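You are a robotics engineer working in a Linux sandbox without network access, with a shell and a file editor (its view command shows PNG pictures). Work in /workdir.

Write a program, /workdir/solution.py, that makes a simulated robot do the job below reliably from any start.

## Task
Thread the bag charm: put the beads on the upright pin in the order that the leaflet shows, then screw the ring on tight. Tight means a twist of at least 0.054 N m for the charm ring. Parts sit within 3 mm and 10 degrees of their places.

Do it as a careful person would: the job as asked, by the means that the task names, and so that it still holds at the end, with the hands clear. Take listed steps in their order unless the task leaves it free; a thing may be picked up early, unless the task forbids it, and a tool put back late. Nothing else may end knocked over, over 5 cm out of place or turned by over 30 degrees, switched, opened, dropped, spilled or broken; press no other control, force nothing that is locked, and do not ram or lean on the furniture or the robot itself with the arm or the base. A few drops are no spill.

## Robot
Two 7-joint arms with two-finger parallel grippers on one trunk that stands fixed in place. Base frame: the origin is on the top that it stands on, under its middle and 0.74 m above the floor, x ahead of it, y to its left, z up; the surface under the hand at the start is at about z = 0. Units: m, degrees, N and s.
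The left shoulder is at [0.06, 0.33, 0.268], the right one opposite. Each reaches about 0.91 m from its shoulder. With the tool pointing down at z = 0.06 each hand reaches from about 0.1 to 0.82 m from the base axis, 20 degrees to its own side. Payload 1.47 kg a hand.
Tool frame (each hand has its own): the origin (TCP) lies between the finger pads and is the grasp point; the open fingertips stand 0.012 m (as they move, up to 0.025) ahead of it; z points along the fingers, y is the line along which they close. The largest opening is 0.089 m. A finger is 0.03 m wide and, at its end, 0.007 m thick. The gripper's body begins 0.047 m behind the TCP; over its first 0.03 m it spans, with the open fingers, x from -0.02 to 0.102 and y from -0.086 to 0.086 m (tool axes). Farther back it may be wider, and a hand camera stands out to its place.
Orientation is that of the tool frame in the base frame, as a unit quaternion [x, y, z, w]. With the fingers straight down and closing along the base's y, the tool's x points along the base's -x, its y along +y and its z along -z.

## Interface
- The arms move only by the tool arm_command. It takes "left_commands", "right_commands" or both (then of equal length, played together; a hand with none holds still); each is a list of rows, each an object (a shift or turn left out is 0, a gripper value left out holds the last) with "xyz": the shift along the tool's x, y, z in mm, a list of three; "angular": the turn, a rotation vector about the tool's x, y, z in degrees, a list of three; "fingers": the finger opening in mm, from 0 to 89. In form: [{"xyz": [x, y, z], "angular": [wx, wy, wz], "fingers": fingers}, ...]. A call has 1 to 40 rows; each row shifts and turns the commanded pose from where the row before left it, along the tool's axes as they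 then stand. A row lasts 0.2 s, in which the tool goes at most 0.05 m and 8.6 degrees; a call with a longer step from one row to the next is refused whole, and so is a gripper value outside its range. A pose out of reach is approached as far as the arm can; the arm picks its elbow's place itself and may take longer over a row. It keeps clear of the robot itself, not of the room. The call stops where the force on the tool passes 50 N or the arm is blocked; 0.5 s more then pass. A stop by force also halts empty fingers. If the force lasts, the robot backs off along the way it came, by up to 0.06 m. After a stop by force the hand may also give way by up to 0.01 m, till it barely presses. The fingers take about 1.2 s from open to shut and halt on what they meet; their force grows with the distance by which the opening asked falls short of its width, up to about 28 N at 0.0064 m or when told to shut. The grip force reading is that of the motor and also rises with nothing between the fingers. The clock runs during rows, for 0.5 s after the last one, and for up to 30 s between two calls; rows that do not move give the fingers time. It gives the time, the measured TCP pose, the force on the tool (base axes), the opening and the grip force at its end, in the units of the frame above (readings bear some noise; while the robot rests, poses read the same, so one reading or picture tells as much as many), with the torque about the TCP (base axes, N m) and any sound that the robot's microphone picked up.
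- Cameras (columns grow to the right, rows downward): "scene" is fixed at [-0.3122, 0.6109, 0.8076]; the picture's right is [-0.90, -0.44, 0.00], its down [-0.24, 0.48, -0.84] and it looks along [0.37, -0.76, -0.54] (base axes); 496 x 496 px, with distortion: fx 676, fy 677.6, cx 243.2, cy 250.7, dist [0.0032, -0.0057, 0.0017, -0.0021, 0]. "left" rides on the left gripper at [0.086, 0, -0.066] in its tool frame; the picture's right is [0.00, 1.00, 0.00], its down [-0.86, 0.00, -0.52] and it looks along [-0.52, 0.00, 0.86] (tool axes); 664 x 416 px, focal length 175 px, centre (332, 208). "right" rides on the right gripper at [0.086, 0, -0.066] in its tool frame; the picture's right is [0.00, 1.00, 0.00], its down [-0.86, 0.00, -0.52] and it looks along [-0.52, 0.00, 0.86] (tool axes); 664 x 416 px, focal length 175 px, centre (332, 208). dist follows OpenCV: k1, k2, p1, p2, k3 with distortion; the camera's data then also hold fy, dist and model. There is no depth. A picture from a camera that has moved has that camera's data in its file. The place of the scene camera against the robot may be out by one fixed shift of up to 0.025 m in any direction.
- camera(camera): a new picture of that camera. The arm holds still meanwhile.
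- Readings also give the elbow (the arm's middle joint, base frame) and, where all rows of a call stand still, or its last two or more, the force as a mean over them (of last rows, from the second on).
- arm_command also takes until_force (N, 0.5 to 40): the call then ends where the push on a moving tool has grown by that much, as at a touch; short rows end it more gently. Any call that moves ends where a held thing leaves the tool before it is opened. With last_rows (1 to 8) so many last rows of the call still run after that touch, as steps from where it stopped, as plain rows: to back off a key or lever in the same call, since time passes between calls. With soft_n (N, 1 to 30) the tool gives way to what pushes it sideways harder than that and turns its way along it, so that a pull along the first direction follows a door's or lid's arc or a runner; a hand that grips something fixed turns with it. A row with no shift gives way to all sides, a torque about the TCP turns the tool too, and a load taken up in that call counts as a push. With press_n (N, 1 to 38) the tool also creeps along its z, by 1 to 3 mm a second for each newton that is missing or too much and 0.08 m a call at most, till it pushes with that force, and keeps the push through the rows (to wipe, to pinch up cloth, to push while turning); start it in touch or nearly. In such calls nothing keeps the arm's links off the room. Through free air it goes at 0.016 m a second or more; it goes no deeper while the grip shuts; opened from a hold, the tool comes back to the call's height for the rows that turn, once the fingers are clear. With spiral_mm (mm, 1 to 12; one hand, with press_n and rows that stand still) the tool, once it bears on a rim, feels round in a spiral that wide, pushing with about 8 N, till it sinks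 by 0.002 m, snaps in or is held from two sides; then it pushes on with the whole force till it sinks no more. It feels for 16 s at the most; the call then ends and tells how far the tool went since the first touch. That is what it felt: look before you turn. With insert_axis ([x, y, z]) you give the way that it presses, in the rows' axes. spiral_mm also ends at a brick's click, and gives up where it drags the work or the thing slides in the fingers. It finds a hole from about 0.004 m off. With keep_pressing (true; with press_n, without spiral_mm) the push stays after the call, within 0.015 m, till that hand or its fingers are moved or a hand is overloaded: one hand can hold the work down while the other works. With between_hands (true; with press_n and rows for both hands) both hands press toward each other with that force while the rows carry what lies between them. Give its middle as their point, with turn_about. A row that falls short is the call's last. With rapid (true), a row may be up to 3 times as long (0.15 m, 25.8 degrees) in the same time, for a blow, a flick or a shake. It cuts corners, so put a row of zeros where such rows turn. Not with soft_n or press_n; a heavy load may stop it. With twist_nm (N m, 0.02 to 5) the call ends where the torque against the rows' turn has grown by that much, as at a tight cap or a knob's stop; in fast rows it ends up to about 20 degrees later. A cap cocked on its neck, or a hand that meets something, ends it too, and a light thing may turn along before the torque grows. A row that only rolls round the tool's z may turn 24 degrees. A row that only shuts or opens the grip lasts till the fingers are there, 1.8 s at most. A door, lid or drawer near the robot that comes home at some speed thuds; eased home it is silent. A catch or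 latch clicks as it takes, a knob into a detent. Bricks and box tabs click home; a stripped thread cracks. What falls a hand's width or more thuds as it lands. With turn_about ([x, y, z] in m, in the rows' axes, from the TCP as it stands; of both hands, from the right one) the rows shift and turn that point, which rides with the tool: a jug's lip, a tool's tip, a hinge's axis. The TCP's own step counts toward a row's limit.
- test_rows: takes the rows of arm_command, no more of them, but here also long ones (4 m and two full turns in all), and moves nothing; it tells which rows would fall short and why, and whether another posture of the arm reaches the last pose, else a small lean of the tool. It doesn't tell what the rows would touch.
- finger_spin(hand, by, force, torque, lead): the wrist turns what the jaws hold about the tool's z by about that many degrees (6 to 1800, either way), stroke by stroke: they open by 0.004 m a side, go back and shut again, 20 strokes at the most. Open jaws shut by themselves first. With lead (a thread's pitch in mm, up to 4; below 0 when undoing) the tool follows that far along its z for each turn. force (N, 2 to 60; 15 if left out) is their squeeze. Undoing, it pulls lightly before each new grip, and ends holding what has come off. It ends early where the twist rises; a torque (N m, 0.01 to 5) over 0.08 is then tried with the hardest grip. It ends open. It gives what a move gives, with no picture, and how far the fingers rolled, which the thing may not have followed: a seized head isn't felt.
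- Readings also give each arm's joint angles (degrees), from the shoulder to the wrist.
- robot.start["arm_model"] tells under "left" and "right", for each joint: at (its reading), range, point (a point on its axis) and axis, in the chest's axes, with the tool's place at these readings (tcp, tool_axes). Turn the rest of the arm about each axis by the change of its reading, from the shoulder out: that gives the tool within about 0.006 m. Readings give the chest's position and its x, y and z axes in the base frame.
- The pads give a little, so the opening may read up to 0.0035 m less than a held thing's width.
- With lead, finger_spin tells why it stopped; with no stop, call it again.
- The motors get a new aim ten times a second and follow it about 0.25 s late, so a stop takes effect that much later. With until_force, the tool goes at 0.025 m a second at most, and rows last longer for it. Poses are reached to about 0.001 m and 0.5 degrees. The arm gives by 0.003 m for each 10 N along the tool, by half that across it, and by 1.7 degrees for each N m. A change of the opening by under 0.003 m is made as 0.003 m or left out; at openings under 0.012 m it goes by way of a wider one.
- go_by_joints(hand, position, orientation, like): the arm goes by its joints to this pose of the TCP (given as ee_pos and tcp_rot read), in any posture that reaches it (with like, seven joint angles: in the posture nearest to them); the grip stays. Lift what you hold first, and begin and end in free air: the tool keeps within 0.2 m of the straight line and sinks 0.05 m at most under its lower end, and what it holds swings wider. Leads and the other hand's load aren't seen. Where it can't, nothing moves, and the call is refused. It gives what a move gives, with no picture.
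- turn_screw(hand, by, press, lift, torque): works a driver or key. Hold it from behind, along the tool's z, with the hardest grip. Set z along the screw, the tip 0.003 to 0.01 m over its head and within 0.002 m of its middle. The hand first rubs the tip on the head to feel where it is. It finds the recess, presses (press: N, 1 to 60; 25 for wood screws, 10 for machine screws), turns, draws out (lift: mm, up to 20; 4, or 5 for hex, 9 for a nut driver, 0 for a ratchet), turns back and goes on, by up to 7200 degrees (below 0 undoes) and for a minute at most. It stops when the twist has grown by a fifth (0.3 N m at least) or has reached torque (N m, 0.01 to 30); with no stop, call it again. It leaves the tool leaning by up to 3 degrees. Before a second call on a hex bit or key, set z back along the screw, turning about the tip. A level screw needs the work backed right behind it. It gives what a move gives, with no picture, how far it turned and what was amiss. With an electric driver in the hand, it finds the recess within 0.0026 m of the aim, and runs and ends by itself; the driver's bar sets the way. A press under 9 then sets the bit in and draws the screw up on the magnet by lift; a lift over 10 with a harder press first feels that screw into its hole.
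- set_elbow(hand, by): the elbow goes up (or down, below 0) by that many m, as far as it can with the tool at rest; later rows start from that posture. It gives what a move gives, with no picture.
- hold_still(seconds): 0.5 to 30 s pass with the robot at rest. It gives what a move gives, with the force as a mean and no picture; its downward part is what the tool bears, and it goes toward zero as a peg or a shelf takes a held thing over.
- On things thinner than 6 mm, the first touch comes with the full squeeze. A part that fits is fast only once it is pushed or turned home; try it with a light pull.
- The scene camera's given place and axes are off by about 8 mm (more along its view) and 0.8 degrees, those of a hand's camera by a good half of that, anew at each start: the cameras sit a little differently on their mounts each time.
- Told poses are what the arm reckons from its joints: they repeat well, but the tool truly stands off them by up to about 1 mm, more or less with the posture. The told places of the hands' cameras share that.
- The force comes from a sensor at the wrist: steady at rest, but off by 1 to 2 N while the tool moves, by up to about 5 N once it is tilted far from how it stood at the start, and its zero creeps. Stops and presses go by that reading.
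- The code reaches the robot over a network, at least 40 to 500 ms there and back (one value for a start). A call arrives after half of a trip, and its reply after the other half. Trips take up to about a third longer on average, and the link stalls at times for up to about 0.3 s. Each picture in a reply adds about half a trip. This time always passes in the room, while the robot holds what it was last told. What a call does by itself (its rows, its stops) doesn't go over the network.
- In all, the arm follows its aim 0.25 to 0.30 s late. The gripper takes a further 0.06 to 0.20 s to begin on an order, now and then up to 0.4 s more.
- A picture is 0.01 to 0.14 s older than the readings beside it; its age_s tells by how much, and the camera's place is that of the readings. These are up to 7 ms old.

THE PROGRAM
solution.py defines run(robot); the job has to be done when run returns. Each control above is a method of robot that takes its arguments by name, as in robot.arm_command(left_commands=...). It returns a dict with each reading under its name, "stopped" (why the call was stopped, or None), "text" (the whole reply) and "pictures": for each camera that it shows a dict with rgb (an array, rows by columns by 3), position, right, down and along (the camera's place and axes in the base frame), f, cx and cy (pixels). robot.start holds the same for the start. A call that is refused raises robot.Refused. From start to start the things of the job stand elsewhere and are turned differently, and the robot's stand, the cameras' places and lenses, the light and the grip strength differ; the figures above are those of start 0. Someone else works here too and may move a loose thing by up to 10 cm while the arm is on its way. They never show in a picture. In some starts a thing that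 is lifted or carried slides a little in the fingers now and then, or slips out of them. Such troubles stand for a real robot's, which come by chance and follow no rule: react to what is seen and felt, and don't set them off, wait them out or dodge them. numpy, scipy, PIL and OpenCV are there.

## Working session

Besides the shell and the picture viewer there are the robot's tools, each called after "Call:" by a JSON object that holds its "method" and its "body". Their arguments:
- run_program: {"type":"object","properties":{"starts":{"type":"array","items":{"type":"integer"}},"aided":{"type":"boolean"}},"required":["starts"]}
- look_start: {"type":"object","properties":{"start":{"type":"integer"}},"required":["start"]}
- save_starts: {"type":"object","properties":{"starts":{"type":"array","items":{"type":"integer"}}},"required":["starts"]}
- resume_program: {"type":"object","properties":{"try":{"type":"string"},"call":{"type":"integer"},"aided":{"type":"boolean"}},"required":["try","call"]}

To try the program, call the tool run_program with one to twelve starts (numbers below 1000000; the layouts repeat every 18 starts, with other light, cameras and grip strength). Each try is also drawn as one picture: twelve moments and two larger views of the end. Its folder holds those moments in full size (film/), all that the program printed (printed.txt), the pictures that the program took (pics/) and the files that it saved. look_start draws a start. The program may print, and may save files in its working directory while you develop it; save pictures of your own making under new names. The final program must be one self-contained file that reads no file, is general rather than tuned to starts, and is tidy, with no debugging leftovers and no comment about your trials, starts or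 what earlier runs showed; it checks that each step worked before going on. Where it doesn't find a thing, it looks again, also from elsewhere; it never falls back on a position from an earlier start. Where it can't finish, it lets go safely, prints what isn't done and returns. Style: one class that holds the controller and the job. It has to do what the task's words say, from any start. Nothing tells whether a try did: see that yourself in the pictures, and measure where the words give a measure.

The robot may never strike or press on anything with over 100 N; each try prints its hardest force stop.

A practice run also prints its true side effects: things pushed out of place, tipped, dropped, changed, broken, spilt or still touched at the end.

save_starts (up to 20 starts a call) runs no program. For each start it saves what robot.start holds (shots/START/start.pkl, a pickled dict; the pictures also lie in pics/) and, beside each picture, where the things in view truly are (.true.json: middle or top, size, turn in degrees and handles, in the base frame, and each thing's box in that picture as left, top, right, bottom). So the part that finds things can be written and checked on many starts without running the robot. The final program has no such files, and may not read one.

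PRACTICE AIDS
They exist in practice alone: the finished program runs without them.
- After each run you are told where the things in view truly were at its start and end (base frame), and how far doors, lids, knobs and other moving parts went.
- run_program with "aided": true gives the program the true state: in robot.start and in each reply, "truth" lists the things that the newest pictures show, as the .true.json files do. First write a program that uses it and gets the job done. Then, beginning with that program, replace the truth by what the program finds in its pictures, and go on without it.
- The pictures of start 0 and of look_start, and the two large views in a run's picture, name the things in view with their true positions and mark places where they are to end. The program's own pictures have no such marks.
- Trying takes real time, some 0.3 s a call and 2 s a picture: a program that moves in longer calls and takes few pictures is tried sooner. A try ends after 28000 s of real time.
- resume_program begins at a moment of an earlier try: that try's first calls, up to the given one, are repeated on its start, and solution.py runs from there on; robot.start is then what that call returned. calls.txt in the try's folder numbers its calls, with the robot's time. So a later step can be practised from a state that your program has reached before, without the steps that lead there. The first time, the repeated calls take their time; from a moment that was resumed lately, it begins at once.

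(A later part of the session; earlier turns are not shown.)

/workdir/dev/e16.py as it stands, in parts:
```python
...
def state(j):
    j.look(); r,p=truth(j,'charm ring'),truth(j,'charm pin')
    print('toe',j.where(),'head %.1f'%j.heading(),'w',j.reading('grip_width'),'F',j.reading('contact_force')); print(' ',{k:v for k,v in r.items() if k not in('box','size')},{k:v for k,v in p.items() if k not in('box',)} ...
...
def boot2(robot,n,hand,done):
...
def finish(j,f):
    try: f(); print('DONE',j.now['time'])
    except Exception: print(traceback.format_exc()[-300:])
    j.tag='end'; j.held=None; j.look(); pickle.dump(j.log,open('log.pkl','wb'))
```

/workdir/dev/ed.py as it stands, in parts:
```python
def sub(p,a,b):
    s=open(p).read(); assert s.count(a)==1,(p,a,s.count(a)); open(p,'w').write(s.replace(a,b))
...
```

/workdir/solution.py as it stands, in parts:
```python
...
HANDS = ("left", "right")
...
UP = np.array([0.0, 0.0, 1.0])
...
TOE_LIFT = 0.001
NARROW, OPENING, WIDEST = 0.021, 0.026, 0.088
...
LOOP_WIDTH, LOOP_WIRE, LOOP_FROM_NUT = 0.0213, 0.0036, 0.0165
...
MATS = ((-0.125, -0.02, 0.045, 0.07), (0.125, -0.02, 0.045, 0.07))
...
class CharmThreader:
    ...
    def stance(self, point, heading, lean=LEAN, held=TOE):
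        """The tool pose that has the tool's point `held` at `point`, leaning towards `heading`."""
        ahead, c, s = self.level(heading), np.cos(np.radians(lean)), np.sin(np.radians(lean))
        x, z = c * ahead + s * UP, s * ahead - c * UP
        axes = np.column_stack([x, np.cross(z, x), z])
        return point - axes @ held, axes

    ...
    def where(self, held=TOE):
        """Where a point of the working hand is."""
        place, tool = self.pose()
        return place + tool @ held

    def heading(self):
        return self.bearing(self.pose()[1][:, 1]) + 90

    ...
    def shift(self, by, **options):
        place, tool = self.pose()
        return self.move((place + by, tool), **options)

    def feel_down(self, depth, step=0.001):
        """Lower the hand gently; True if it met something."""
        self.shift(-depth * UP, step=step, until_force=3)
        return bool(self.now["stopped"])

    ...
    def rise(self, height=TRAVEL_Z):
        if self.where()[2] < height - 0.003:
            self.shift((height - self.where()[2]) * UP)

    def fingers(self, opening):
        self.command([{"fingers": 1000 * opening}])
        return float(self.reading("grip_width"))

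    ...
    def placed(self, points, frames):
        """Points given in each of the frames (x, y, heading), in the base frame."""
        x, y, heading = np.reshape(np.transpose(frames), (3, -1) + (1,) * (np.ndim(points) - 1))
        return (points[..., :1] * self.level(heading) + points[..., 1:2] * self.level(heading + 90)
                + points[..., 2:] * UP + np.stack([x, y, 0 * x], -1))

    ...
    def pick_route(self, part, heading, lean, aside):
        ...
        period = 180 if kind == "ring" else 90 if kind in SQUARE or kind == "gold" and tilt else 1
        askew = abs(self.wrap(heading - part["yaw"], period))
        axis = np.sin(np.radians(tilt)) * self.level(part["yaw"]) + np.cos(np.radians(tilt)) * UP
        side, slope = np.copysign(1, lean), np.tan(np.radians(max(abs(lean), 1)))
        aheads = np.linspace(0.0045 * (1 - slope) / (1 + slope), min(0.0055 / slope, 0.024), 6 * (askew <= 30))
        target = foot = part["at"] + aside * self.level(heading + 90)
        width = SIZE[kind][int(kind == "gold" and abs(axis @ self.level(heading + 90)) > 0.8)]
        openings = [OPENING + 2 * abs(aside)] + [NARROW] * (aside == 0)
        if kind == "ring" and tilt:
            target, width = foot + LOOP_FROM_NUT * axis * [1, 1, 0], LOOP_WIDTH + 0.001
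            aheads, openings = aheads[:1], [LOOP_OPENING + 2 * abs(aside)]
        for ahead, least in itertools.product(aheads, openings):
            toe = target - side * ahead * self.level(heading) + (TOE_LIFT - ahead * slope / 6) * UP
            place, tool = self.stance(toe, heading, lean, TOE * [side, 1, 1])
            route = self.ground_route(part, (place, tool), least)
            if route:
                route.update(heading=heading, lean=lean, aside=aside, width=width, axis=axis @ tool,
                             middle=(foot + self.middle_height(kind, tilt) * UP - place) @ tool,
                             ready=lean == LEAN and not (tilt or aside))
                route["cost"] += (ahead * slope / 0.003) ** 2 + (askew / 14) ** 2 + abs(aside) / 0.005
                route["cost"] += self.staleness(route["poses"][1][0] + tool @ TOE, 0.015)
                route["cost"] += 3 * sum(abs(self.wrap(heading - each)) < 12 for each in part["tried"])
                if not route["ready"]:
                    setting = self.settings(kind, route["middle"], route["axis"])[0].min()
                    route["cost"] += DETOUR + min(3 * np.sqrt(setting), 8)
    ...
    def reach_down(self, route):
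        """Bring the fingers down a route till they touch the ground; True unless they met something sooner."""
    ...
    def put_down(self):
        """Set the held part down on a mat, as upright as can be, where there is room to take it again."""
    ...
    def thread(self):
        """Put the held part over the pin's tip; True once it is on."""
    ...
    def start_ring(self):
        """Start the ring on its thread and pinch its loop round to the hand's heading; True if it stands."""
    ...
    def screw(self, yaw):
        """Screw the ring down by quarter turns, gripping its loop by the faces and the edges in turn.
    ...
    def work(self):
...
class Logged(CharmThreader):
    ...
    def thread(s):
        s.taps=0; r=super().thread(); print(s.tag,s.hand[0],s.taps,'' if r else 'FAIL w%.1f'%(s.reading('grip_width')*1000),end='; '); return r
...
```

```bash
cd /workdir && sed -n 341,700p src/d_job.py; cat src/z_run.py; cat dev/e16.py; cat dev/ed.py; cat dev/build.sh
```

```text
            return
        self.move(*route["poses"][1:], step=0.003, until_force=5)
        if not self.now["stopped"]:
            part.update(at=route["end"], range=1.0, sure=False, tried=[])
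        self.back_out()
        self.note_loss()
        self.confirm(part, self.close_look(part["at"]))

    def pick(self, part):
        """Take the part and lift it; True if it is in the hand."""
        for _ in range(5):
            if part["tilt"] and not part["sure"]:
                self.note_parts(self.look_at(part["at"] + MAP_LIFT * UP, part["at"][2] + 0.025) or self.look())
        planned = self.go_over(part)
        if planned is None:
            part.update(failures=part["failures"] + 1, stuck=part["stuck"] + 1)
            self.push_free(part)
            return False
        if planned["in_the_way"]:
            self.waiting.append(part)
            if self.pick(planned["in_the_way"][0]):
                self.put_down()
            return False
        kind, expected = part["kind"], part["at"]
        self.fingers(planned["opening"])
        self.move(planned["poses"][1], until_force=6)
        there = self.confirm(part, self.look())
        route = self.pick_route(part, planned["heading"], planned["lean"], planned["aside"])
        part["failures"] += 1
        if not (there and np.linalg.norm(part["at"] - expected) < 0.01 and route and not route["in_the_way"]
                and route["cost"] < planned["cost"] + part["failures"] ** 2):
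            self.lookouts.append(self.where())
            self.rise()
            return False
        part.update(tried=part["tried"] + [route["heading"]], sure=False)
        self.fingers(route["opening"])
        if self.reach_down(route) and self.stand_by(part, route):
            self.fingers(0)
            if self.grips(route["width"], exactly=route["ready"]):
                self.parts = [other for other in self.parts if other is not part]
                self.held = dict(route, kind=kind)
            else:
                self.fingers(route["opening"])
        self.back_out()
        if not self.held and len(part["tried"]) % 3 == 0:
            self.push_free(part)
        return self.held is not None

    def free_spots(self):
        """The roomiest places on the mats, one on each half of either mat."""
        pegs = [(x, y, 0.0, 0.0, 0.0) for x, y, _ in self.placed(PEGS, self.station)[0]]
        posts = np.vstack([pegs, self.robot_posts() + [0, 0, 0.035, 0, 0]]
                          + [self.part_posts(part) + [0, 0, 0.004, 0, 0] for part in self.parts])
        for x, y, dx, dy in MATS:
            for half in (1, -1):
                grid = np.mgrid[x - dx + 0.015:x + dx - 0.015:13j, y:y + half * (dy - 0.015):12j, MAT_TOP:MAT_TOP:1j]
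                spots = self.placed(grid.reshape(3, -1).T, self.station)[0]
                yield spots[self.post_distance(spots, posts)[1].min(1).argmax()]

    def put_down(self):
        """Set the held part down on a mat, as upright as can be, where there is room to take it again."""
        kind, middle, routes = self.held["kind"], self.held["middle"], []
        costs, falls = self.settings(kind, middle, self.held["axis"])
        opening = max(OPENING, self.held["width"] + 0.01)
        for spot in self.free_spots():
            part = self.new_part({"kind": kind, "tilt": 0, "yaw": 0, "at": spot, "range": 1.0, "sure": False})
            for i, heading in itertools.product(np.argsort(costs)[:3], range(0, 360, 20)):
                pose = self.stance(spot + (0.009 + falls[i]) * UP, heading, LEANS[i], middle)
                route = self.ground_route(part, pose, opening)
                if route and not route["in_the_way"]:
                    routes.append(dict(route, cost=route["cost"] + costs[i], part=dict(part, yaw=heading)))
        for last in (False, False, True):
            route = self.go_to([self.hand], routes, opening)
            if route is None:
                self.feel_down(self.where()[2], step=0.003)
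                break
            if self.reach_down(route) or last:
                self.parts.append(route["part"])
                break
            self.back_out()
            for other in routes:
                other["cost"] += 5 * (other["part"]["at"] is route["part"]["at"])
        self.release(opening)
        self.back_out()

    # ------------------------------------------------------------------ threading

    def thread_routes(self, kind):
        """Poses from which to sight the pin, and then over and down it, for each heading."""
        routes = []
        for turn in range(0, 360, 10):
            heading = self.station[2] + turn
            ahead, left = self.level(heading), self.level(heading + 90)
            spots = [(0.05, 0.035, TRAVEL_Z), (0.05, 0.035, 0.11), (0.05, -0.035, 0.11),
                     (0, 0, PIN_TOP + 0.025), (0, 0, min(self.stack_top + 0.012, PIN_TOP))]
            poses = [self.stance(self.pin * [1, 1, 0] - back * ahead + side * left + z * UP, heading)
                     for back, side, z in spots]
            if kind == "ring":
                poses.append(self.stance(self.pin, heading - FIRST_TURN))
            askew = abs(self.wrap(turn, 90)) if kind in SQUARE else 0
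            routes.append({"poses": poses, "heading": heading, "cost": min(askew, 15) / 4})
        return routes

    @property
    def foot(self):
        """The middle of the held part's lower face, in the tool's axes."""
        return self.held["middle"] - self.middle_height(self.held["kind"]) * self.held["axis"]

    def sight(self, route):
        """Look at the pin from two sides and place the held part afresh; gives the pin's tip."""
        aheads, likeness, lines = np.arange(-50, 61), 0.0, []
        for pose in route["poses"][1:3]:
            self.move(pose)
            view = self.look()
            likeness += self.held_likeness(view, aheads)
            lines.append(self.pin_offset(view))
        forward = self.level(route["heading"]) @ self.pose()[1]
        slides = STRIP_STEP * aheads - (self.held["middle"] - TOE) @ forward
        self.held["middle"] += slides[np.argmax(likeness * np.exp(-(slides / 0.012) ** 2))] * forward
        across, offsets, _ = zip(*lines)
        return self.pin + np.linalg.lstsq(across, offsets, rcond=None)[0]

    def caught(self):
        """Tug the held part forth and back; True if the pin holds it both ways."""
        start, ends = self.pose(), []
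        for way in (1, -1):
            self.move((start[0] + way * 0.013 * self.level(self.heading()), start[1]), step=0.0007, until_force=2.5)
            if not self.now["stopped"]:
                return False
            ends.append(self.pose()[0])
        return self.move((np.mean(ends, 0), start[1]), step=0.001)

    def gauge_ring(self, tip, heading):
        """Feel, with its nut's rim on the pin's tip, how far the ring has slid down; True if it is still held well."""
        self.move(self.stance(tip + 0.0045 * self.level(heading + 90) + 0.012 * UP, heading, held=self.foot))
        self.feel_down(0.015)
        slid = max(self.where(self.foot)[2] - PIN_TOP, 0.0)
        self.shift(0.005 * UP)
        self.held.update(middle=self.held["middle"] - slid * self.held["axis"], ready=slid < 0.0025)
        return self.held["ready"]

    def thread(self):
        """Put the held part over the pin's tip; True once it is on."""
        ring = self.held["kind"] == "ring"
        route = self.held["ready"] and self.go_to([self.hand], self.thread_routes(self.held["kind"]), OPENING)
        if not route:
            return False
        tip, heading = self.sight(route), route["heading"]
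        self.rise(PIN_TOP + 0.02)
        self.move(self.stance(tip + 0.015 * UP, heading, held=self.foot))
        aims = np.vstack([tip, tip + 0.0017 * self.level(heading + np.array([0, 180, 60, 240, 120, 300]))])
        for aim in aims if not ring or self.gauge_ring(tip, heading) else []:
            self.settle(*self.stance(aim + 0.005 * UP, heading, held=self.foot), UP)
            self.feel_down(0.014)
            on_tip = -0.002 < PIN_TOP - self.where(self.foot)[2] < (0.0015 if ring else 0.005)
            if not on_tip:
                if self.caught():
                    self.station[:2] += 0.4 * (aim - self.pin)[:2]
                    return True
                break
            self.shift(0.005 * UP)
        self.rise()
        return False

    def lower_bead(self):
        """Carry the bead down the pin, onto the stack."""
        self.feel_down(max(0.0, self.where(self.foot)[2] - self.stack_top - 0.005), step=0.004)
        self.feel_down(0.01)

    def meet_on_pin(self, kind):
        """Shut the fingers round the pin where a part of this kind comes to rest; True if it is there."""
        if np.linalg.norm((self.where() - self.pin)[:2]) > 0.02:
            return False
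        seat = PIN_TOP - 0.002 if kind == "ring" else self.stack_top + 0.002
        self.move(*[self.stance(np.r_[self.pin[:2], z], self.heading()) for z in (self.where()[2], seat)],
                  step=0.004, until_force=4)
        return self.fingers(0.008) > 0.011

    # ------------------------------------------------------------------ the ring

    def loop_stance(self, heading, lean, over=0.0):
        """The pose that grips the loop of the ring on the pin."""
        held = LOOP_GRIP - [0.009 * (lean == LEAN), 0, 0]
        return self.stance(self.pin * [1, 1, 0] + (LOOP_Z + over) * UP, heading, lean, held)

    def screw_routes(self, headings, sweep):
        """Strokes about the pin from these headings, with the hand as upright as there is room for."""
        turns = [(0, 0.05), (sweep, 0.05)] + [(turn, 0.0) for turn in np.linspace(sweep, 0, 4)]
        return [{"heading": heading, "lean": lean, "sweep": sweep, "cost": abs(lean) / 25,
                 "poses": [self.loop_stance(heading - turn, lean, over) for turn, over in turns]}
                for lean in (0, -10, -18, -26, LEAN) for heading in headings]

    def twist(self):
        """The torque on the hand about the pin."""
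        return (self.reading("torque") + np.cross(self.pose()[0] - self.pin, self.reading("contact_force")))[2]

    def turn_to(self, heading, lean, step, **options):
        """Turn the hand about the pin, by `step` degrees a row."""
        turn = self.wrap(heading - self.heading())
        headings = heading - np.linspace(turn, 0, 2 + int(abs(turn) / step))[1:]
        return self.move(*[self.loop_stance(each, lean) for each in headings], **options)

    def turn_by(self, turn, **options):
        """Turn the hand, as it stands, clockwise about the pin."""
        place, tool = self.pose()
        spins = Rotation.from_rotvec(np.outer(np.linspace(0, -turn, 3 + int(turn / 2))[1:], UP), degrees=True)
        poses = [(self.pin + spin @ (place - self.pin), spin @ tool) for spin in spins.as_matrix()]
        return self.move(*poses, **options)

    def start_ring(self):
        """Start the ring on its thread and pinch its loop round to the hand's heading; True if it stands."""
        self.held = None
        self.turn_by(FIRST_TURN, until_force=8)
        self.release()
        self.shift(0.012 * UP, step=0.003)
        width = self.fingers(0)
        self.fingers(OPENING)
        return 0.002 < width < 0.008

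    def stroke(self, route, enough):
        """Grip the loop, turn it to the route's end or till it resists with `enough`, and let go.

        Gives the heading of the loop's plane, and the twist that it bore at rest.
        """
        free = self.twist()
        if self.fingers(0) < LOOP_WIRE / 2:
            raise RuntimeError("the ring does not stand on the pin")
        self.turn_to(route["heading"] - route["sweep"], route["lean"], route["sweep"] / 36, twist_nm=enough + 0.025)
        for _ in range(4 if self.now["stopped"] else 0):
            if self.twist() - free < enough + 0.015:
                self.turn_by(0.8)
        edgewise = np.clip((self.reading("grip_width") - LOOP_WIRE) / (LOOP_WIDTH - LOOP_WIRE), 0, 1)
        yaw, twist = self.heading() - np.degrees(np.arcsin(edgewise)), self.twist()
        self.fingers(LOOP_OPENING)
        return yaw, twist - self.twist()

    def screw(self, yaw):
        """Screw the ring down by quarter turns, gripping its loop by the faces and the edges in turn.

        Only the faces bear the last, hard part. `yaw` is the heading of the loop's plane.
        """
        route, snug = None, False
        for _ in range(60):
            turn = route and (route["heading"] - yaw + 8) % 90 - 8
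            if route is None or turn > route["sweep"] - 5:
                self.rise(PIN_TOP + 0.06)
                routes = self.screw_routes((yaw, yaw + 180), 30) if snug else self.screw_routes(range(0, 360, 15), 90)
                route = self.go_to(HANDS, routes, LOOP_OPENING)
                if route is None:
                    raise RuntimeError("there is no room to turn the ring")
                turn = (route["heading"] - yaw + 8) % 90 - 8
                self.move(self.loop_stance(route["heading"] - turn, route["lean"], 0.05))
                self.move(self.loop_stance(route["heading"] - turn, route["lean"]), step=0.005, until_force=5)
            self.turn_to(route["heading"] - turn, route["lean"], 5.5)
            yaw, twist = self.stroke(route, TIGHT if snug else SNUG)
            if twist > TIGHT:
                return twist
            if snug != (twist > SNUG):
                route, snug = None, not snug
        raise RuntimeError("the ring does not get tight")

    # ------------------------------------------------------------------ the job

    def deliver(self, kind):
        """Try once to bring a part of this kind onto the pin; True if the fingers are shut on it there."""
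        self.waiting = []
        try:
            if not self.pick(self.choose(kind)):
                return False
            if not (self.held["ready"] and (self.thread() or self.thread())):
                self.put_down()
                return False
            if kind == "ring":
                return True
            self.lower_bead()
        except InterruptedError:
            pass
        self.release()
        if self.meet_on_pin(kind):
            return True
        self.note_loss()
        return False

    def note_loss(self):
        """Take the empty hand away, and have the next search start from where it was."""
        self.lost_at = self.where()
        self.forget_doubtful()
        self.release()
        self.back_out()

    def put_on(self, kind):
        """Put a part of this kind on the pin, and leave the open hand just over it."""
        self.forget_doubtful()
        for _ in range(40):
            if not self.deliver(kind):
                continue
            if kind != "ring":
                self.release()
                self.shift(0.01 * UP, step=0.004)
                self.stack_top += SIZE[kind][1]
                return
            if self.start_ring():
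                return
            self.note_loss()
        raise RuntimeError(f"the {kind} part could not be put on the pin")

    def work(self):
        self.needed = self.survey() + ["ring"]
        self.threaders = [hand for hand in HANDS if self.plans(hand, self.thread_routes("white"), OPENING)]
        while self.needed:
            self.put_on(self.needed[0])
            self.needed.pop(0)
            self.rise()
        twist = self.screw(self.heading())
        self.rise(PIN_TOP + 0.11)
        print(f"Done: the beads are on the pin, and the ring bore a twist of {twist:.2f} N m.")

    def give_up(self, reason):
        """Say what is left to do, let go of what is held, and take the hand clear."""
        undone = "the whole job" if self.stack_top == COLLAR_TOP else ", ".join(self.needed + ["tightening the ring"])
        print(f"Not done: {undone}. Reason: {reason}.")
        with contextlib.suppress(InterruptedError, self.robot.Refused):
            if self.held:
                self.rise()
                self.put_down()
        with contextlib.suppress(self.robot.Refused):
            self.release()
            self.rise(PIN_TOP + 0.11)


def run(robot):
    job = CharmThreader(robot)
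    try:
        job.work()
    except Exception as reason:
        job.give_up(reason)

def boot(robot,n,hand):
    spy=Spy(robot); spy.start=pickle.load(open('/workdir/shots/%d/start.pkl'%n,'rb'))
    j=Job(spy); j.log.append(dict(tag='START',start=spy.start)); j.now.update({k:v for k,v in robot.start.items() if k!='arm_model'}); j.hand=hand
    j.station=np.array([0.504,0.33,45.] if n%18 in(1,13) else [0.176,-0.29,-90.])
    return j
def truth(j,name): return [t for t in j.T if t['name']==name][0]
def state(j):
    j.look(); r,p=truth(j,'charm ring'),truth(j,'charm pin')
    print('toe',j.where(),'head %.1f'%j.heading(),'w',j.reading('grip_width'),'F',j.reading('contact_force')); print(' ',{k:v for k,v in r.items() if k not in('box','size')},{k:v for k,v in p.items() if k not in('box',)})
ORDER=['gold','teal','white','pink','purple','white','red','gold']
def boot2(robot,n,hand,done):
    import json
    j=boot(robot,n,hand); j.look(); j.leaflet=None
    T=j.T+robot.camera(camera='scene')['truth']+robot.camera(camera=OTHER[hand])['truth']
    for m in range(n%18,n+1,18):
        for c in('scene','left','right'):
            try: T+=json.load(open('/workdir/shots/%d/pics/000_%s.true.json'%(m,c)))['things']
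            except OSError: pass
    L=[t for t in T if t['name']=='bag charm leaflet'][0]; j.leaflet=np.r_[(np.array(L['centre'])-0.098*j.level(L['yaw']+90))[:2],L['yaw']]
    j.stack_top+=sum(SIZE[k][1] for k in ORDER[:done]); j.needed=ORDER[done:]+['ring']; j.rise()
    for mat in j.placed(np.array(MATS)[:, :3] * [1, 1, 0], j.station)[0]: j.note_parts(j.look_at(mat + MAT_TOP * UP))
    j.survey=lambda:ORDER[done:]
    return j
def finish(j,f):
    try: f(); print('DONE',j.now['time'])
    except Exception: print(traceback.format_exc()[-300:])
    j.tag='end'; j.held=None; j.look(); pickle.dump(j.log,open('log.pkl','wb'))
def sub(p,a,b):
    s=open(p).read(); assert s.count(a)==1,(p,a,s.count(a)); open(p,'w').write(s.replace(a,b))
def cut(p,a,b,new):
    s=open(p).read(); i=s.index(a); k=s.index(b,i+1) if b else len(s); open(p,'w').write(s[:i]+new+s[k:])
A,B,C,D=['/workdir/src/'+n for n in('a_head.py','b_plan.py','c_see.py','d_job.py')]
cd /workdir; cat src/[a-y]_*.py dev/spy.py > solution.py; python -c "import solution"
```

```bash
cd /workdir && python - <<'E'
exec(open('dev/ed.py').read())
sub(D,"        self.feel_down(0.015)\n        slid","        self.feel_down(0.017)\n        slid")
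E
ls runs | tail -30; sed -n 320,350p runs/039_start63/calls.txt | cut -c1-220; tail -20 solution.py; cat dev/spy.py
```

```text
035_start54
035_start55
035_start56
035_start57
035_start58
035_start59
035_start60
035_start61
036_start9
037_start44
037_start9
038_start44
038_start9
039_start62
039_start63
039_start64
039_start65
039_start66
039_start67
039_start68
039_start69
039_start70
039_start71
039_start72
039_start73
041_start63
042_start63
043_start71
044_start68
045_start71
320 665.1 s go_by_joints
321 667.5 s go_by_joints
322 669.8 s go_by_joints
323 670.8 s arm_command
324 677.1 s arm_command
325 677.3 s camera
326 679.2 s arm_command
327 681.3 s arm_command
328 684.6 s arm_command
329 685.8 s arm_command
330 687.3 s arm_command
331 688.9 s arm_command
332 690.4 s arm_command
333 692.5 s arm_command
334 694.3 s arm_command
335 696.4 s arm_command
336 699.0 s go_by_joints
337 701.3 s go_by_joints
338 703.5 s go_by_joints
339 705.9 s go_by_joints
340 707.6 s arm_command
341 707.8 s camera
342 709.6 s arm_command
343 709.8 s camera
344 711.2 s arm_command
345 712.8 s arm_command
346 715.1 s arm_command
347 716.6 s arm_command
348 717.9 s arm_command
349 718.8 s arm_command
350 720.6 s arm_command
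    for m in range(n%18,n+1,18):
        for c in('scene','left','right'):
            try: T+=json.load(open('/workdir/shots/%d/pics/000_%s.true.json'%(m,c)))['things']
            except OSError: pass
    L=[t for t in T if t['name']=='bag charm leaflet'][0]; j.leaflet=np.r_[(np.array(L['centre'])-0.098*j.level(L['yaw']+90))[:2],L['yaw']]
    j.stack_top+=sum(SIZE[k][1] for k in ORDER[:done]); j.needed=ORDER[done:]+['ring']; j.rise()
    for mat in j.placed(np.array(MATS)[:, :3] * [1, 1, 0], j.station)[0]: j.note_parts(j.look_at(mat + MAT_TOP * UP))
    j.survey=lambda:ORDER[done:]
    return j
def finish(j,f):
    try: f(); print('DONE',j.now['time'])
    except Exception: print(traceback.format_exc()[-300:])
    j.tag='end'; j.held=None; j.look(); pickle.dump(j.log,open('log.pkl','wb'))
def run(robot):
    j=boot2(robot,71,'right',8); n=[0]; d=j.deliver
    def deliver(k):
        n[0]+=1
        if n[0]>8: raise RuntimeError('enough')
        return d(k)
    j.deliver=deliver; finish(j,j.work)

import pickle, time, traceback
np.set_printoptions(suppress=True, linewidth=200, precision=4)
class Spy:
    def __init__(s, robot): s._r=robot; s.start=robot.start; s.Refused=robot.Refused; s.out=open('trace.txt','w')
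    def __getattr__(s, name):
        f=getattr(s._r,name)
        def call(**k):
            try: r=f(**k)
            except s.Refused as e:
                print('  REFUSED',name,e,file=s.out); raise
            if name!='camera' and name!='test_rows':
                h=k.get('hand') or ('left' if 'left_commands' in k else 'right' if 'right_commands' in k else s.h); s.h=h
                ex=[l[:400] for l in r['text'].split('\n') if not l.startswith(('left_','right_','time','chest','left joints','right joints','stops so far','head pan'))]
                rows=k.get(h+'_commands',[])
                print('  %s %s n%d %s t%.0f'%(name[:3],h[0],len(rows),{a:b for a,b in k.items() if a in('until_force','twist_nm')} or rows[0].get('fingers','') if rows else '',r['time']),r[h+'_ee_pos'],'F',r[h+'_contact_force'],'Tz',r[h+'_torque'][2],'w',r[h+'_grip_width'],np.round(r[h+'_joint angles']).astype(int),ex or '',file=s.out,flush=True)
            return r
        return call
class Logged(CharmThreader):
    log=[]; tag='survey'; T=[]
    def say(s,*a): print(*a,file=s.robot.out,flush=True)
    def look(s):
        import sys
        r=s.robot.camera(camera=s.hand); s.T=r.get('truth',[]); tag=sys._getframe(1).f_code.co_name+' '+s.tag
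        s.log.append(dict(tag=tag,hand=s.hand,pic=dict(r['pictures'][s.hand],rgb=cv2.imencode('.jpg',r['pictures'][s.hand]['rgb'],[1,97,cv2.IMWRITE_JPEG_SAMPLING_FACTOR,cv2.IMWRITE_JPEG_SAMPLING_FACTOR_444])[1]),truth=s.T,stack=s.stack_top,station=s.station,leaflet=s.leaflet,now={k:v for k,v in s.now.items() if k not in('pictures','truth','arm_model')}))
        s.say(' LOOK',len(s.log)-2,tag)
        return s.develop(r['pictures'][s.hand],s.hand)
    def show(s,*names):
        for t in s.T:
            if any(t['name'].startswith(n) for n in names) and 'gift' not in t['name']: s.say('   T',t['name'],t['centre'],t.get('yaw'),t.get('tilt'))
    def go_to(s,*a,**k):
        t=time.time(); r=super().go_to(*a,**k); s.say('GO',s.hand,r and {k:round(float(v),3) for k,v in r.items() if np.isscalar(v)},'%.1fs'%(time.time()-t)); return r
    def plans(s,hand,*a,**k):
        r=super().plans(hand,*a,**k); s.say(' plans',hand,[(float(round(p['cost'],2)),np.round(p['way'][-1]).astype(int).tolist(),len(p['way'])) for p in r[:1]]); return r
    def settle(s,*a): s.taps=getattr(s,'taps',0)+1; return super().settle(*a)
    def name(s): return 'charm ring' if s.tag=='ring' else s.tag+' '
    def sight(s,route):
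        f=s.foot.copy(); tip=super().sight(route); s.say('SIGHT',(tip-s.pin)*1000,(s.foot-f)*1000,s.where(s.foot)); s.show(s.name(),'charm pin')
        d=(s.foot-f)[0]*1414
        if abs(d)>2: print('[slid %.1f]'%d,end=' ')
        return tip
    def take_in(s,r):
        try: return super().take_in(r)
        except InterruptedError:
            import sys; f=[x.name for x in traceback.extract_stack() if x.name in('pick','put_down','thread','sight','caught','lower_bead','swing')]
            print('[SLIP %s %s w%.1f]'%(s.held['kind'],'/'.join(dict.fromkeys(f)),s.reading('grip_width')*1e3),end=' '); s.say('SLIP'); raise
    def thread(s):
        s.taps=0; r=super().thread(); print(s.tag,s.hand[0],s.taps,'' if r else 'FAIL w%.1f'%(s.reading('grip_width')*1000),end='; '); return r
    def meet_on_pin(s,k):
        r=super().meet_on_pin(k); s.say('MEET',r); return r
    def choose(s,kind):
        s.say('==',kind); s.tag=kind; n=len(s.log); p=super().choose(kind); s.say(' CHOSE',p['at'],p['tilt'],p['yaw'],{k:round(float(v),1) for k,v in p['votes'].items() if v})
        if len(s.log)>n: print('[search %s %d]'%(kind,len(s.log)-n),end=' ')
        return p
    def note_parts(s,v):
        r=super().note_parts(v); s.say('  parts',' '.join(p['kind'][:3]+('' if any(p is q for q in r) else '?')+('/%d:%d'%(p['tilt'],p['yaw']) if p['tilt'] else '') for p in s.parts)); s.show(s.name()); return r
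    def tt(s,part):
        T=[t for t in s.T if ('bead' in t['name'] or 'charm ring' in t['name']) and np.linalg.norm((t['centre']-part['at'])[:2])<0.02]
        return '%d'%min(T,key=lambda t:np.linalg.norm((t['centre']-part['at'])[:2])).get('tilt',0) if T else '?'
    def pick(s,part,**k):
        n=len(part['tried']); m=len(s.log); a=part['at']; r=super().pick(part,**k); t='t%d/%s'%(part['tilt'],s.tt(part))+(' x%d'%(len(s.log)-m-1) if len(s.log)>m+1 else '')
        if not r: print('[no %s%s m%.0f %s]'%(part['kind'],' TRIED' if len(part['tried'])>n else '',1000*np.linalg.norm(part['at']-a),t),end=' ')
        elif not s.held['ready'] or s.waiting: print('[move %s l%d %s]'%(part['kind'],s.held['lean'],t),end=' ')
        return r
    def push_free(s,part):
        a=part['at'].copy(); s.say('PUSH'); super().push_free(part); print('[push',a[:2],part['at'][:2],']',end=' ')
    def stroke(s,r,e):
        y,t=super().stroke(r,e); s.say('STROKE',round(y),round(t,3)); s.strokes=getattr(s,'strokes',0)+1
        if t>SNUG: print('s%d:%.2f'%(s.strokes,t),end=' ')
        return y,t
    def survey(s):
        o=super().survey(); print(len(s.log)-1,'looks',o==['gold','teal','white','pink','purple','white','red','gold'] or o,len(s.parts),'parts'); return o
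Job=Logged
def run(robot):
    j=Job(Spy(robot)); j.log.append(dict(tag='START',start=dict(robot.start))); t=time.time()
    try: j.work(); print('DONE',j.now['time'],'wall %.0f cpu %.0f'%(time.time()-t,time.process_time()))
    except Exception: print(traceback.format_exc()[-220:])
    j.tag='end'; j.held=None; j.look(); j.show('charm ring')
    pickle.dump(j.log,open('log.pkl','wb'))
```

```bash
cd /workdir && python - <<'E'
exec(open('dev/ed.py').read())
sub(D,"""        opening = max(OPENING, self.held["width"] + 0.01)
""","""        opening, across = max(OPENING, self.held["width"] + 0.01), 90 * (self.held["width"] > LOOP_WIDTH)
""")
sub(D,"part=dict(part, yaw=heading)))","part=dict(part, yaw=heading + across)))")
s=open('dev/e16.py').read()
s=s.replace("def boot2(robot,n,hand,done):","def boot2(robot,n,hand,done,look=True):").replace("    for mat in j.placed(np.array(MATS)[:, :3] * [1, 1, 0], j.station)[0]: j.note_parts","    for mat in j.placed(np.array(MATS)[:, :3] * [1, 1, 0], j.station)[0][:2*look]: j.note_parts")
open('dev/e16.py','w').write(s)
E
awk 'length>120' src/*.py
sh dev/build.sh; cat dev/e16.py >> solution.py; cat >> solution.py <<'E'
def run(robot):
    hand=min(HANDS,key=lambda h:robot.start[h+'_grip_width'])
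    j=boot2(robot,63,hand,8,False); j.tag='ring'; state(j)
    place,tool=j.stance(TOE_LIFT*UP,0.0)
    j.held=dict(kind='ring',width=0.014,ready=True,axis=UP@tool,middle=(0.005*UP-place)@tool,lean=45)
    def go():
        ok=j.thread() or j.thread(); print('thread',ok,j.held['middle'],j.held['ready']); state(j)
        if ok:
            print('start',j.start_ring()); j.rise(); print(j.screw(j.heading())); return
        j.put_down(); state(j)
        n=[0]; d=j.deliver
        def deliver(k):
            n[0]+=1
            if n[0]>6: raise RuntimeError('enough')
            return d(k)
        j.deliver=deliver; j.work()
    finish(j,go)
E
```

```text
(no output)
```

Call:
{"method": "resume_program", "body": {"try": "039_start63", "call": 339, "aided": true}}

```text
start 63: the program ran to its end; ended at 1043 s after 114 calls; force stops 0; side effects: none; picture: runs/046_start63/film.png
truly, at the start (base frame, m): gold flat bead middle [0.215, -0.152, 0.01], turned -81.0 degrees; teal round bead middle [0.116, -0.406, 0.013], turned -84.0 degrees; white round bead middle [0.129, -0.157, 0.013], turned -87.0 degrees; pink square bead middle [0.214, -0.445, 0.013], turned -98.0 degrees; purple round bead middle [0.108, -0.2, 0.013], turned -89.0 degrees; white round bead middle [0.15, -0.397, 0.013], turned -88.0 degrees; red round bead middle [0.216, -0.199, 0.013], turned -87.0 degrees; gold flat bead middle [0.094, -0.437, 0.01], turned -89.0 degrees; charm ring middle [0.198, -0.387, 0.022], turned -82.0 degrees; pink gift box right front ear middle [0.047, -0.776, 0.002], turned to -0.0 degrees (shut 90.0, open 0.0); pink gift box wall top middle [0.156, -0.743, 0.002], turned to -0.0 degrees (shut 90.0, open 0.0); powder compact middle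 [0.086, -0.62, 0.009], turned -90.0 degrees; pink gift box inner wall middle [0.156, -0.713, 0.002], turned to -0.0 degrees (shut 90.0, open 0.0); pink gift box front wall middle [0.156, -0.774, 0.002], turned to -0.0 degrees (shut 90.0, open 0.0); pink gift box right side middle [0.047, -0.868, 0.002], turned to -0.0 degrees (shut 90.0, open 0.0); mascara carton middle [0.206, -0.62, 0.009], turned -87.0 degrees
truly, at the end (base frame, m): gold flat bead middle [0.176, -0.29, 0.037], turned -123.0 degrees; teal round bead middle [0.177, -0.29, 0.048], turned -60.0 degrees; white round bead middle [0.176, -0.289, 0.062], turned -83.0 degrees; pink square bead middle [0.176, -0.289, 0.075], turned 88.0 degrees; purple round bead middle [0.176, -0.289, 0.089], turned -85.0 degrees; white round bead middle [0.176, -0.289, 0.103], turned -54.0 degrees; red round bead middle [0.176, -0.289, 0.117], turned -117.0 degrees; gold flat bead middle [0.176, -0.289, 0.128], turned 23.0 degrees; charm ring middle [0.176, -0.29, 0.15], turned 57.0 degrees; charm pin middle [0.176, -0.29, 0.073], turned -91.0 degrees; black round bead middle [0.156, -0.19, 0.013], turned -90.0 degrees; bag charm leaflet middle [0.35, -0.26, 0.133], turned -87.0 degrees; yellow square bead middle [0.156, -0.44, 0.013], turned -90.0 degrees; mascara carton middle [0.206, -0.62, 0.009], turned -87.0 degrees; powder compact middle [0.086, -0.62, 0.009], turned -90.0 degrees; pink gift box inner wall middle [0.156, -0.713, 0.002], turned to -0.0 degrees (shut 90.0, open 0.0)
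truly, parts that move: pink gift box right front ear turns from 90 (shut) to 0 (open) degrees: -0 at the start, -0 to -0 on the way, -0 at the end; pink gift box wall top turns from 90 (shut) to 0 (open) degrees: -0 at the start, -0 to -0 on the way, -0 at the end; pink gift box inner wall turns from 90 (shut) to 0 (open) degrees: -0 at the start, -0 to -0 on the way, -0 at the end; pink gift box front wall turns from 90 (shut) to 0 (open) degrees: -0 at the start, -0 to -0 on the way, -0 at the end; pink gift box right side turns from 90 (shut) to 0 (open) degrees: -0 at the start, -0 to -0 on the way, -0 at the end; pink gift box left front ear turns from 90 (shut) to 0 (open) degrees: -0 at the start, -0 to -0 on the way, -0 at the end
toe [ 0.2258 -0.2546  0.1899] head 250.3 w 0.0136 F [-2.3 -0.3  0. ]
  {'name': 'charm ring', 'centre': [0.225, -0.255, 0.205], 'yaw': 58.0, 'tilt': 0, 'foot_top_z': [0.189, 0.221]} {'name': 'charm pin', 'centre': [0.176, -0.29, 0.073], 'size': [0.022, 0.01, 0.134], 'yaw': -90.0, 'tilt': 0, 'foot_top_z': [0.006, 0.14]}
ring r 1 ; thread True [-0.0121 -0.      0.0222] True
toe [ 0.1764 -0.2891  0.1377] head 250.1 w 0.0136 F [-2.1  0.2 -0.4]
  {'name': 'charm ring', 'centre': [0.176, -0.289, 0.153], 'yaw': 57.0, 'tilt': 1, 'foot_top_z': [0.136, 0.169]} {'name': 'charm pin', 'centre': [0.176, -0.29, 0.073], 'size': [0.022, 0.01, 0.134], 'yaw': -90.0, 'tilt': 1, 'foot_top_z': [0.006, 0.14]}
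start True
s16:0.05 s17:0.22 0.2209746891193291
DONE 1042.3
```

```bash
cd /workdir && sh dev/build.sh; cat dev/e16.py >> solution.py; cat >> solution.py <<'E'
def run(robot):
    j=boot2(robot,63,'right',8); n=[0]; d=j.deliver; sb=j.stand_by; g=j.gauge_ring; pd=j.put_down
    def deliver(k):
        n[0]+=1
        if n[0]>7: raise RuntimeError('enough')
        return d(k)
    def stand_by(p,r):
        ok=sb(p,r); up={1:0.006,2:0.0035,3:0.0018}.get(n[0])
        if up and not p['tilt']: j.shift(up*UP,step=0.002)
        return ok
    def gauge(*a):
        r=g(*a); print('gauge',r,j.held['middle'],'foot',j.where(j.foot)); state(j); return r
    def put():
        pd(); state(j)
    j.deliver=deliver; j.stand_by=stand_by; j.gauge_ring=gauge; j.put_down=put; finish(j,j.work)
E
```

```text
(no output)
```

Call:
{"method": "resume_program", "body": {"try": "039_start63", "call": 322, "aided": true}}

```text
start 63: the program ran to its end; ended at 1236 s after 225 calls; force stops 0; side effects: none; picture: runs/047_start63/film.png
truly, at the start (base frame, m): gold flat bead middle [0.215, -0.152, 0.01], turned -81.0 degrees; teal round bead middle [0.116, -0.406, 0.013], turned -84.0 degrees; white round bead middle [0.129, -0.157, 0.013], turned -87.0 degrees; pink square bead middle [0.214, -0.445, 0.013], turned -98.0 degrees; purple round bead middle [0.108, -0.2, 0.013], turned -89.0 degrees; white round bead middle [0.15, -0.397, 0.013], turned -88.0 degrees; red round bead middle [0.216, -0.199, 0.013], turned -87.0 degrees; gold flat bead middle [0.094, -0.437, 0.01], turned -89.0 degrees; charm ring middle [0.198, -0.387, 0.022], turned -82.0 degrees; pink gift box right front ear middle [0.047, -0.776, 0.002], turned to -0.0 degrees (shut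 90.0, open 0.0); pink gift box wall top middle [0.156, -0.743, 0.002], turned to -0.0 degrees (shut 90.0, open 0.0); powder compact middle [0.086, -0.62, 0.009], turned -90.0 degrees; pink gift box inner wall middle [0.156, -0.713, 0.002], turned to -0.0 degrees (shut 90.0, open 0.0); pink gift box front wall middle [0.156, -0.774, 0.002], turned to -0.0 degrees (shut 90.0, open 0.0); pink gift box right side middle [0.047, -0.868, 0.002], turned to -0.0 degrees (shut 90.0, open 0.0); mascara carton middle [0.206, -0.62, 0.009], turned -87.0 degrees
truly, at the end (base frame, m): gold flat bead middle [0.175, -0.29, 0.037], turned -124.0 degrees; teal round bead middle [0.177, -0.29, 0.048], turned -61.0 degrees; white round bead middle [0.176, -0.289, 0.062], turned -82.0 degrees; pink square bead middle [0.176, -0.289, 0.075], turned 89.0 degrees; purple round bead middle [0.176, -0.289, 0.089], turned -85.0 degrees; white round bead middle [0.176, -0.289, 0.103], turned -54.0 degrees; red round bead middle [0.176, -0.289, 0.117], turned -117.0 degrees; gold flat bead middle [0.176, -0.289, 0.128], turned 23.0 degrees; charm ring middle [0.176, -0.29, 0.15], turned -122.0 degrees; charm pin middle [0.176, -0.29, 0.073], turned -91.0 degrees; bag charm leaflet middle [0.35, -0.26, 0.133], turned -87.0 degrees; black round bead middle [0.156, -0.19, 0.013], turned -90.0 degrees; yellow square bead middle [0.156, -0.44, 0.013], turned -90.0 degrees; mascara carton middle [0.206, -0.62, 0.009], turned -87.0 degrees; powder compact middle [0.086, -0.62, 0.009], turned -90.0 degrees; pink gift box inner wall middle [0.156, -0.713, 0.002], turned to -0.0 degrees (shut 90.0, open 0.0)
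truly, parts that move: pink gift box right front ear turns from 90 (shut) to 0 (open) degrees: -0 at the start, -0 to -0 on the way, -0 at the end; pink gift box wall top turns from 90 (shut) to 0 (open) degrees: -0 at the start, -0 to -0 on the way, -0 at the end; pink gift box inner wall turns from 90 (shut) to 0 (open) degrees: -0 at the start, -0 to -0 on the way, -0 at the end; pink gift box front wall turns from 90 (shut) to 0 (open) degrees: -0 at the start, -0 to -0 on the way, -0 at the end; pink gift box right side turns from 90 (shut) to 0 (open) degrees: -0 at the start, -0 to -0 on the way, -0 at the end; pink gift box left front ear turns from 90 (shut) to 0 (open) degrees: -0 at the start, -0 to -0 on the way, -0 at the end
[SLIP ring pick w3.6] [search ring 1] [move ring l60 t104/104] [SLIP ring put_down/swing w0.0] [search ring 2] [move ring l53 t104/104 x1] toe [ 0.1394 -0.1538  0.1899] head 40.1 w 0.0328 F [-1.1 -0.6 -0.1]
  {'name': 'charm ring', 'centre': [0.132, -0.162, 0.022], 'yaw': 127.0, 'tilt': 0, 'foot_top_z': [0.006, 0.039]} {'name': 'charm pin', 'centre': [0.176, -0.29, 0.073], 'size': [0.022, 0.01, 0.134], 'yaw': -90.0, 'tilt': 0, 'foot_top_z': [0.006, 0.14]}
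gauge True [-0.0122  0.      0.0223] foot [ 0.1802 -0.2919  0.1449]
toe [ 0.1803 -0.2915  0.1464] head 249.9 w 0.014 F [-1.4 -0.2 -0.1]
  {'name': 'charm ring', 'centre': [0.18, -0.292, 0.161], 'yaw': -127.0, 'tilt': 1, 'foot_top_z': [0.145, 0.178]} {'name': 'charm pin', 'centre': [0.176, -0.29, 0.073], 'size': [0.022, 0.01, 0.134], 'yaw': -90.0, 'tilt': 0, 'foot_top_z': [0.006, 0.14]}
ring r 1 ; s16:0.08 s17:0.10 Done: the beads are on the pin, and the ring bore a twist of 0.10 N m.
DONE 1235.5
```

```bash
cd /workdir && grep -n "SLIP" runs/047_start63/trace.txt; awk 'NR>=45 && NR<=95' runs/047_start63/trace.txt | cut -c1-200
```

```text
41:SLIP
82:SLIP
  arm r n7  t716 [0.1987, -0.3937, 0.101] F [2.1, -1.7, -0.3] Tz 0.27 w 0.026 [   8  -34  -66  161   -5   74 -140] 
  arm r n6  t718 [0.2042, -0.4217, 0.1289] F [2.4, -1.3, -0.4] Tz 0.31 w 0.026 [   8  -34  -65  155   -5   80 -140] 
  arm r n5  t720 [0.2035, -0.4214, 0.2186] F [2.3, -1.7, -0.3] Tz 0.3 w 0.026 [   2  -44  -53  147   -1   96 -131] 
== ring
 plans left [(1.37, [67, 11, 4, 118, 64, 25, -88], 2)]
 plans right [(0.74, [-8, -38, -65, 138, -2, 95, -132], 2)]
  go_ r n0  t721 [0.1626, -0.5231, 0.2185] F [2.9, -1.2, -0.2] Tz 0.39 w 0.026 [  -8  -38  -65  138   -3   95 -132] 
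GO right {'cost': 0.485} 0.9s
  arm r n9 {'until_force': 5} t725 [0.1625, -0.5219, 0.1376] F [2.5, -1.3, 0.0] Tz 0.37 w 0.026 [   0  -33  -79  144   -6   82 -138] 
 LOOK 4 look_at ring
  arm r n5  t727 [0.1625, -0.522, 0.2183] F [2.2, -0.8, 0.1] Tz 0.3 w 0.026 [  -8  -39  -65  138   -3   95 -131] 
  parts yel rin/104:280
   T charm ring [0.184, -0.403, 0.011] 13.0 104
 CHOSE [ 0.182  -0.3926  0.006 ] 104 280 {'ring': 4.4}
GO right None 0.0s
 plans left []
 plans right [(10.65, [25, -26, -85, 134, 3, 103, -147], 2)]
  go_ r n0  t730 [0.1957, -0.4721, 0.2028] F [2.7, -2.0, -0.3] Tz 0.4 w 0.026 [  24  -27  -85  134    3  103 -146] 
GO right {'opening': 0.034, 'cost': 10.119, 'heading': 460.0, 'lean': 60.0, 'aside': 0.0, 'width': 0.022, 'ready': 0.0} 2.2s
  arm r n1 34.0 t732 [0.1955, -0.4719, 0.2027] F [2.7, -2.0, -0.2] Tz 0.4 w 0.034 [  24  -27  -85  134    2  103 -146] 
  arm r n8 {'until_force': 6} t738 [0.1971, -0.4716, 0.0621] F [2.8, -1.9, -0.7] Tz 0.43 w 0.034 [  52  -40 -117  138  -11   83 -145] 
 LOOK 5 pick ring
  parts rin/104:280 yel?
   T charm ring [0.184, -0.403, 0.011] 13.0 104
  arm r n1 34.0 t740 [0.1966, -0.4717, 0.0622] F [2.8, -1.9, -0.5] Tz 0.43 w 0.034 [  52  -40 -117  138  -11   83 -145] 
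  arm r n3 {'until_force': 6} t742 [0.1921, -0.446, 0.0474] F [2.7, -1.9, -0.2] Tz 0.42 w 0.034 [  51  -40 -118  142  -12   78 -144] 
  arm r n11 {'until_force': 4} t745 [0.1872, -0.419, 0.0328] F [2.6, -2.0, -0.6] Tz 0.41 w 0.034 [  51  -40 -119  147  -13   73 -144] 
  arm r n14 {'until_force': 3} t747 [0.1871, -0.4192, 0.0312] F [2.9, -2.1, 0.3] Tz 0.42 w 0.034 [  51  -40 -119  147  -14   73 -144] ["stopped in row 3 (right hand): the force on the tool changed by 
  arm r n5  t748 [0.1878, -0.4201, 0.0333] F [2.7, -1.8, -0.5] Tz 0.41 w 0.034 [  50  -40 -119  147  -13   73 -144] 
  arm r n4  t750 [0.1864, -0.4195, 0.0321] F [2.8, -1.8, -0.4] Tz 0.43 w 0.034 [  51  -40 -119  147  -14   73 -144] 
  arm r n4  t751 [0.1879, -0.4201, 0.033] F [2.7, -1.9, -0.6] Tz 0.41 w 0.034 [  51  -40 -119  147  -13   73 -144] 
  arm r n1 0 t753 [0.188, -0.4202, 0.033] F [2.5, -2.0, -0.6] Tz 0.38 w 0.0216 [  51  -40 -119  147  -13   73 -144] 
  arm r n7  t755 [0.1873, -0.4192, 0.0635] F [2.5, -1.7, -0.8] Tz 0.39 w 0.0216 [  44  -36 -110  148   -9   78 -144] 
  arm r n5  t757 [0.1934, -0.4535, 0.0835] F [2.2, -1.5, -0.6] Tz 0.36 w 0.0216 [  45  -36 -110  142   -8   84 -145] 
  arm r n7  t759 [0.1939, -0.4531, 0.2152] F [2.7, -1.8, -0.7] Tz 0.42 w 0.0216 [  17  -30  -76  137    3  104 -143] 
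 plans right [(1.18, [50, -19, 12, 134, 4, 96, -1], 2)]
  go_ r n0  t761 [0.2432, -0.3988, 0.2333] F [0.1, -3.0, -0.5] Tz -0.02 w 0.0 [  22  -30  -54  138    2  101 -112] ['heard: thud', 'stopped (right hand): the held thing left the tool; the commanded po
SLIP
  arm r n1 26.0 t763 [0.2432, -0.3996, 0.2335] F [1.7, -1.6, -0.4] Tz 0.15 w 0.026 [  22  -30  -55  138    2  101 -112] 
MEET False
  arm r n1 26.0 t764 [0.2432, -0.3996, 0.2336] F [1.7, -1.7, -0.5] Tz 0.14 w 0.026 [  22  -30  -55  138    2  101 -112] 
  arm r n7  t766 [0.2429, -0.3994, 0.2631] F [1.7, -1.8, -0.3] Tz 0.14 w 0.026 [  22  -32  -52  134    3  105 -109] 
  arm r n5  t768 [0.2584, -0.4236, 0.2901] F [2.0, -1.7, -0.7] Tz 0.17 w 0.026 [  25  -27  -56  126    4  110 -112] 
== ring
 plans left [(1.45, [78, 11, -8, 118, 68, 24, -87], 2)]
 plans right [(1.35, [62, -15, -103, 117, 2, 101, -156], 2)]
  go_ r n0  t770 [0.2957, -0.5083, 0.218] F [1.8, -1.5, -0.2] Tz 0.17 w 0.026 [  61  -16 -102  117    2  101 -156] 
GO right {'cost': 0.87} 1.4s
  arm r n9 {'until_force': 5} t774 [0.2946, -0.507, 0.1381] F [1.8, -1.7, -0.3] Tz 0.16 w 0.026 [  70  -26 -111  123   -6   90 -151] 
 LOOK 6 look_at ring
  arm r n4  t775 [0.2946, -0.5072, 0.2182] F [1.6, -1.3, -0.5] Tz 0.17 w 0.026 [  61  -16 -102  118    2  101 -156] 
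```

```bash
cd /workdir && python - <<'E'
exec(open('dev/ed.py').read())
sub(D,"""        if self.reach_down(route) and self.stand_by(part, route):
            self.fingers(0)
""","""        if self.reach_down(route) and self.stand_by(part, route):
            if route["by_loop"]:
                self.feel_down(0.005)
            self.fingers(0)
""")
sub(D,"""        if kind == "ring" and tilt:
            target, width""","""        by_loop = kind == "ring" and tilt > 0
        if by_loop:
            target, width""")
sub(D,"""route.update(heading=heading, lean=lean, aside=aside, width=width, axis=axis @ tool,""","""route.update(heading=heading, lean=lean, aside=aside, width=width, by_loop=by_loop, axis=axis @ tool,""")
sub(D,"""90 * (self.held["width"] > LOOP_WIDTH)""","""90 * self.held["by_loop"]""")
E
awk 'length>120' src/*.py
sh dev/build.sh; cat dev/e16.py >> solution.py; cat >> solution.py <<'E'
def run(robot):
    j=boot2(robot,63,'right',8); n=[0]; d=j.deliver; sb=j.stand_by; g=j.gauge_ring; pd=j.put_down; m=[0]
    def deliver(k):
        n[0]+=1
        if n[0]>7: raise RuntimeError('enough')
        return d(k)
    def stand_by(p,r):
        ok=sb(p,r); m[0]+=not p['tilt']; up={1:0.004,2:0.002}.get(m[0])
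        if up and not p['tilt']: j.shift(up*UP,step=0.002)
        return ok
    def gauge(*a):
        r=g(*a); print('gauge',r,j.held['middle'],'foot',j.where(j.foot)); state(j); return r
    def put():
        pd(); state(j)
    j.deliver=deliver; j.stand_by=stand_by; j.gauge_ring=gauge; j.put_down=put; finish(j,j.work)
E
```

```text
(no output)
```

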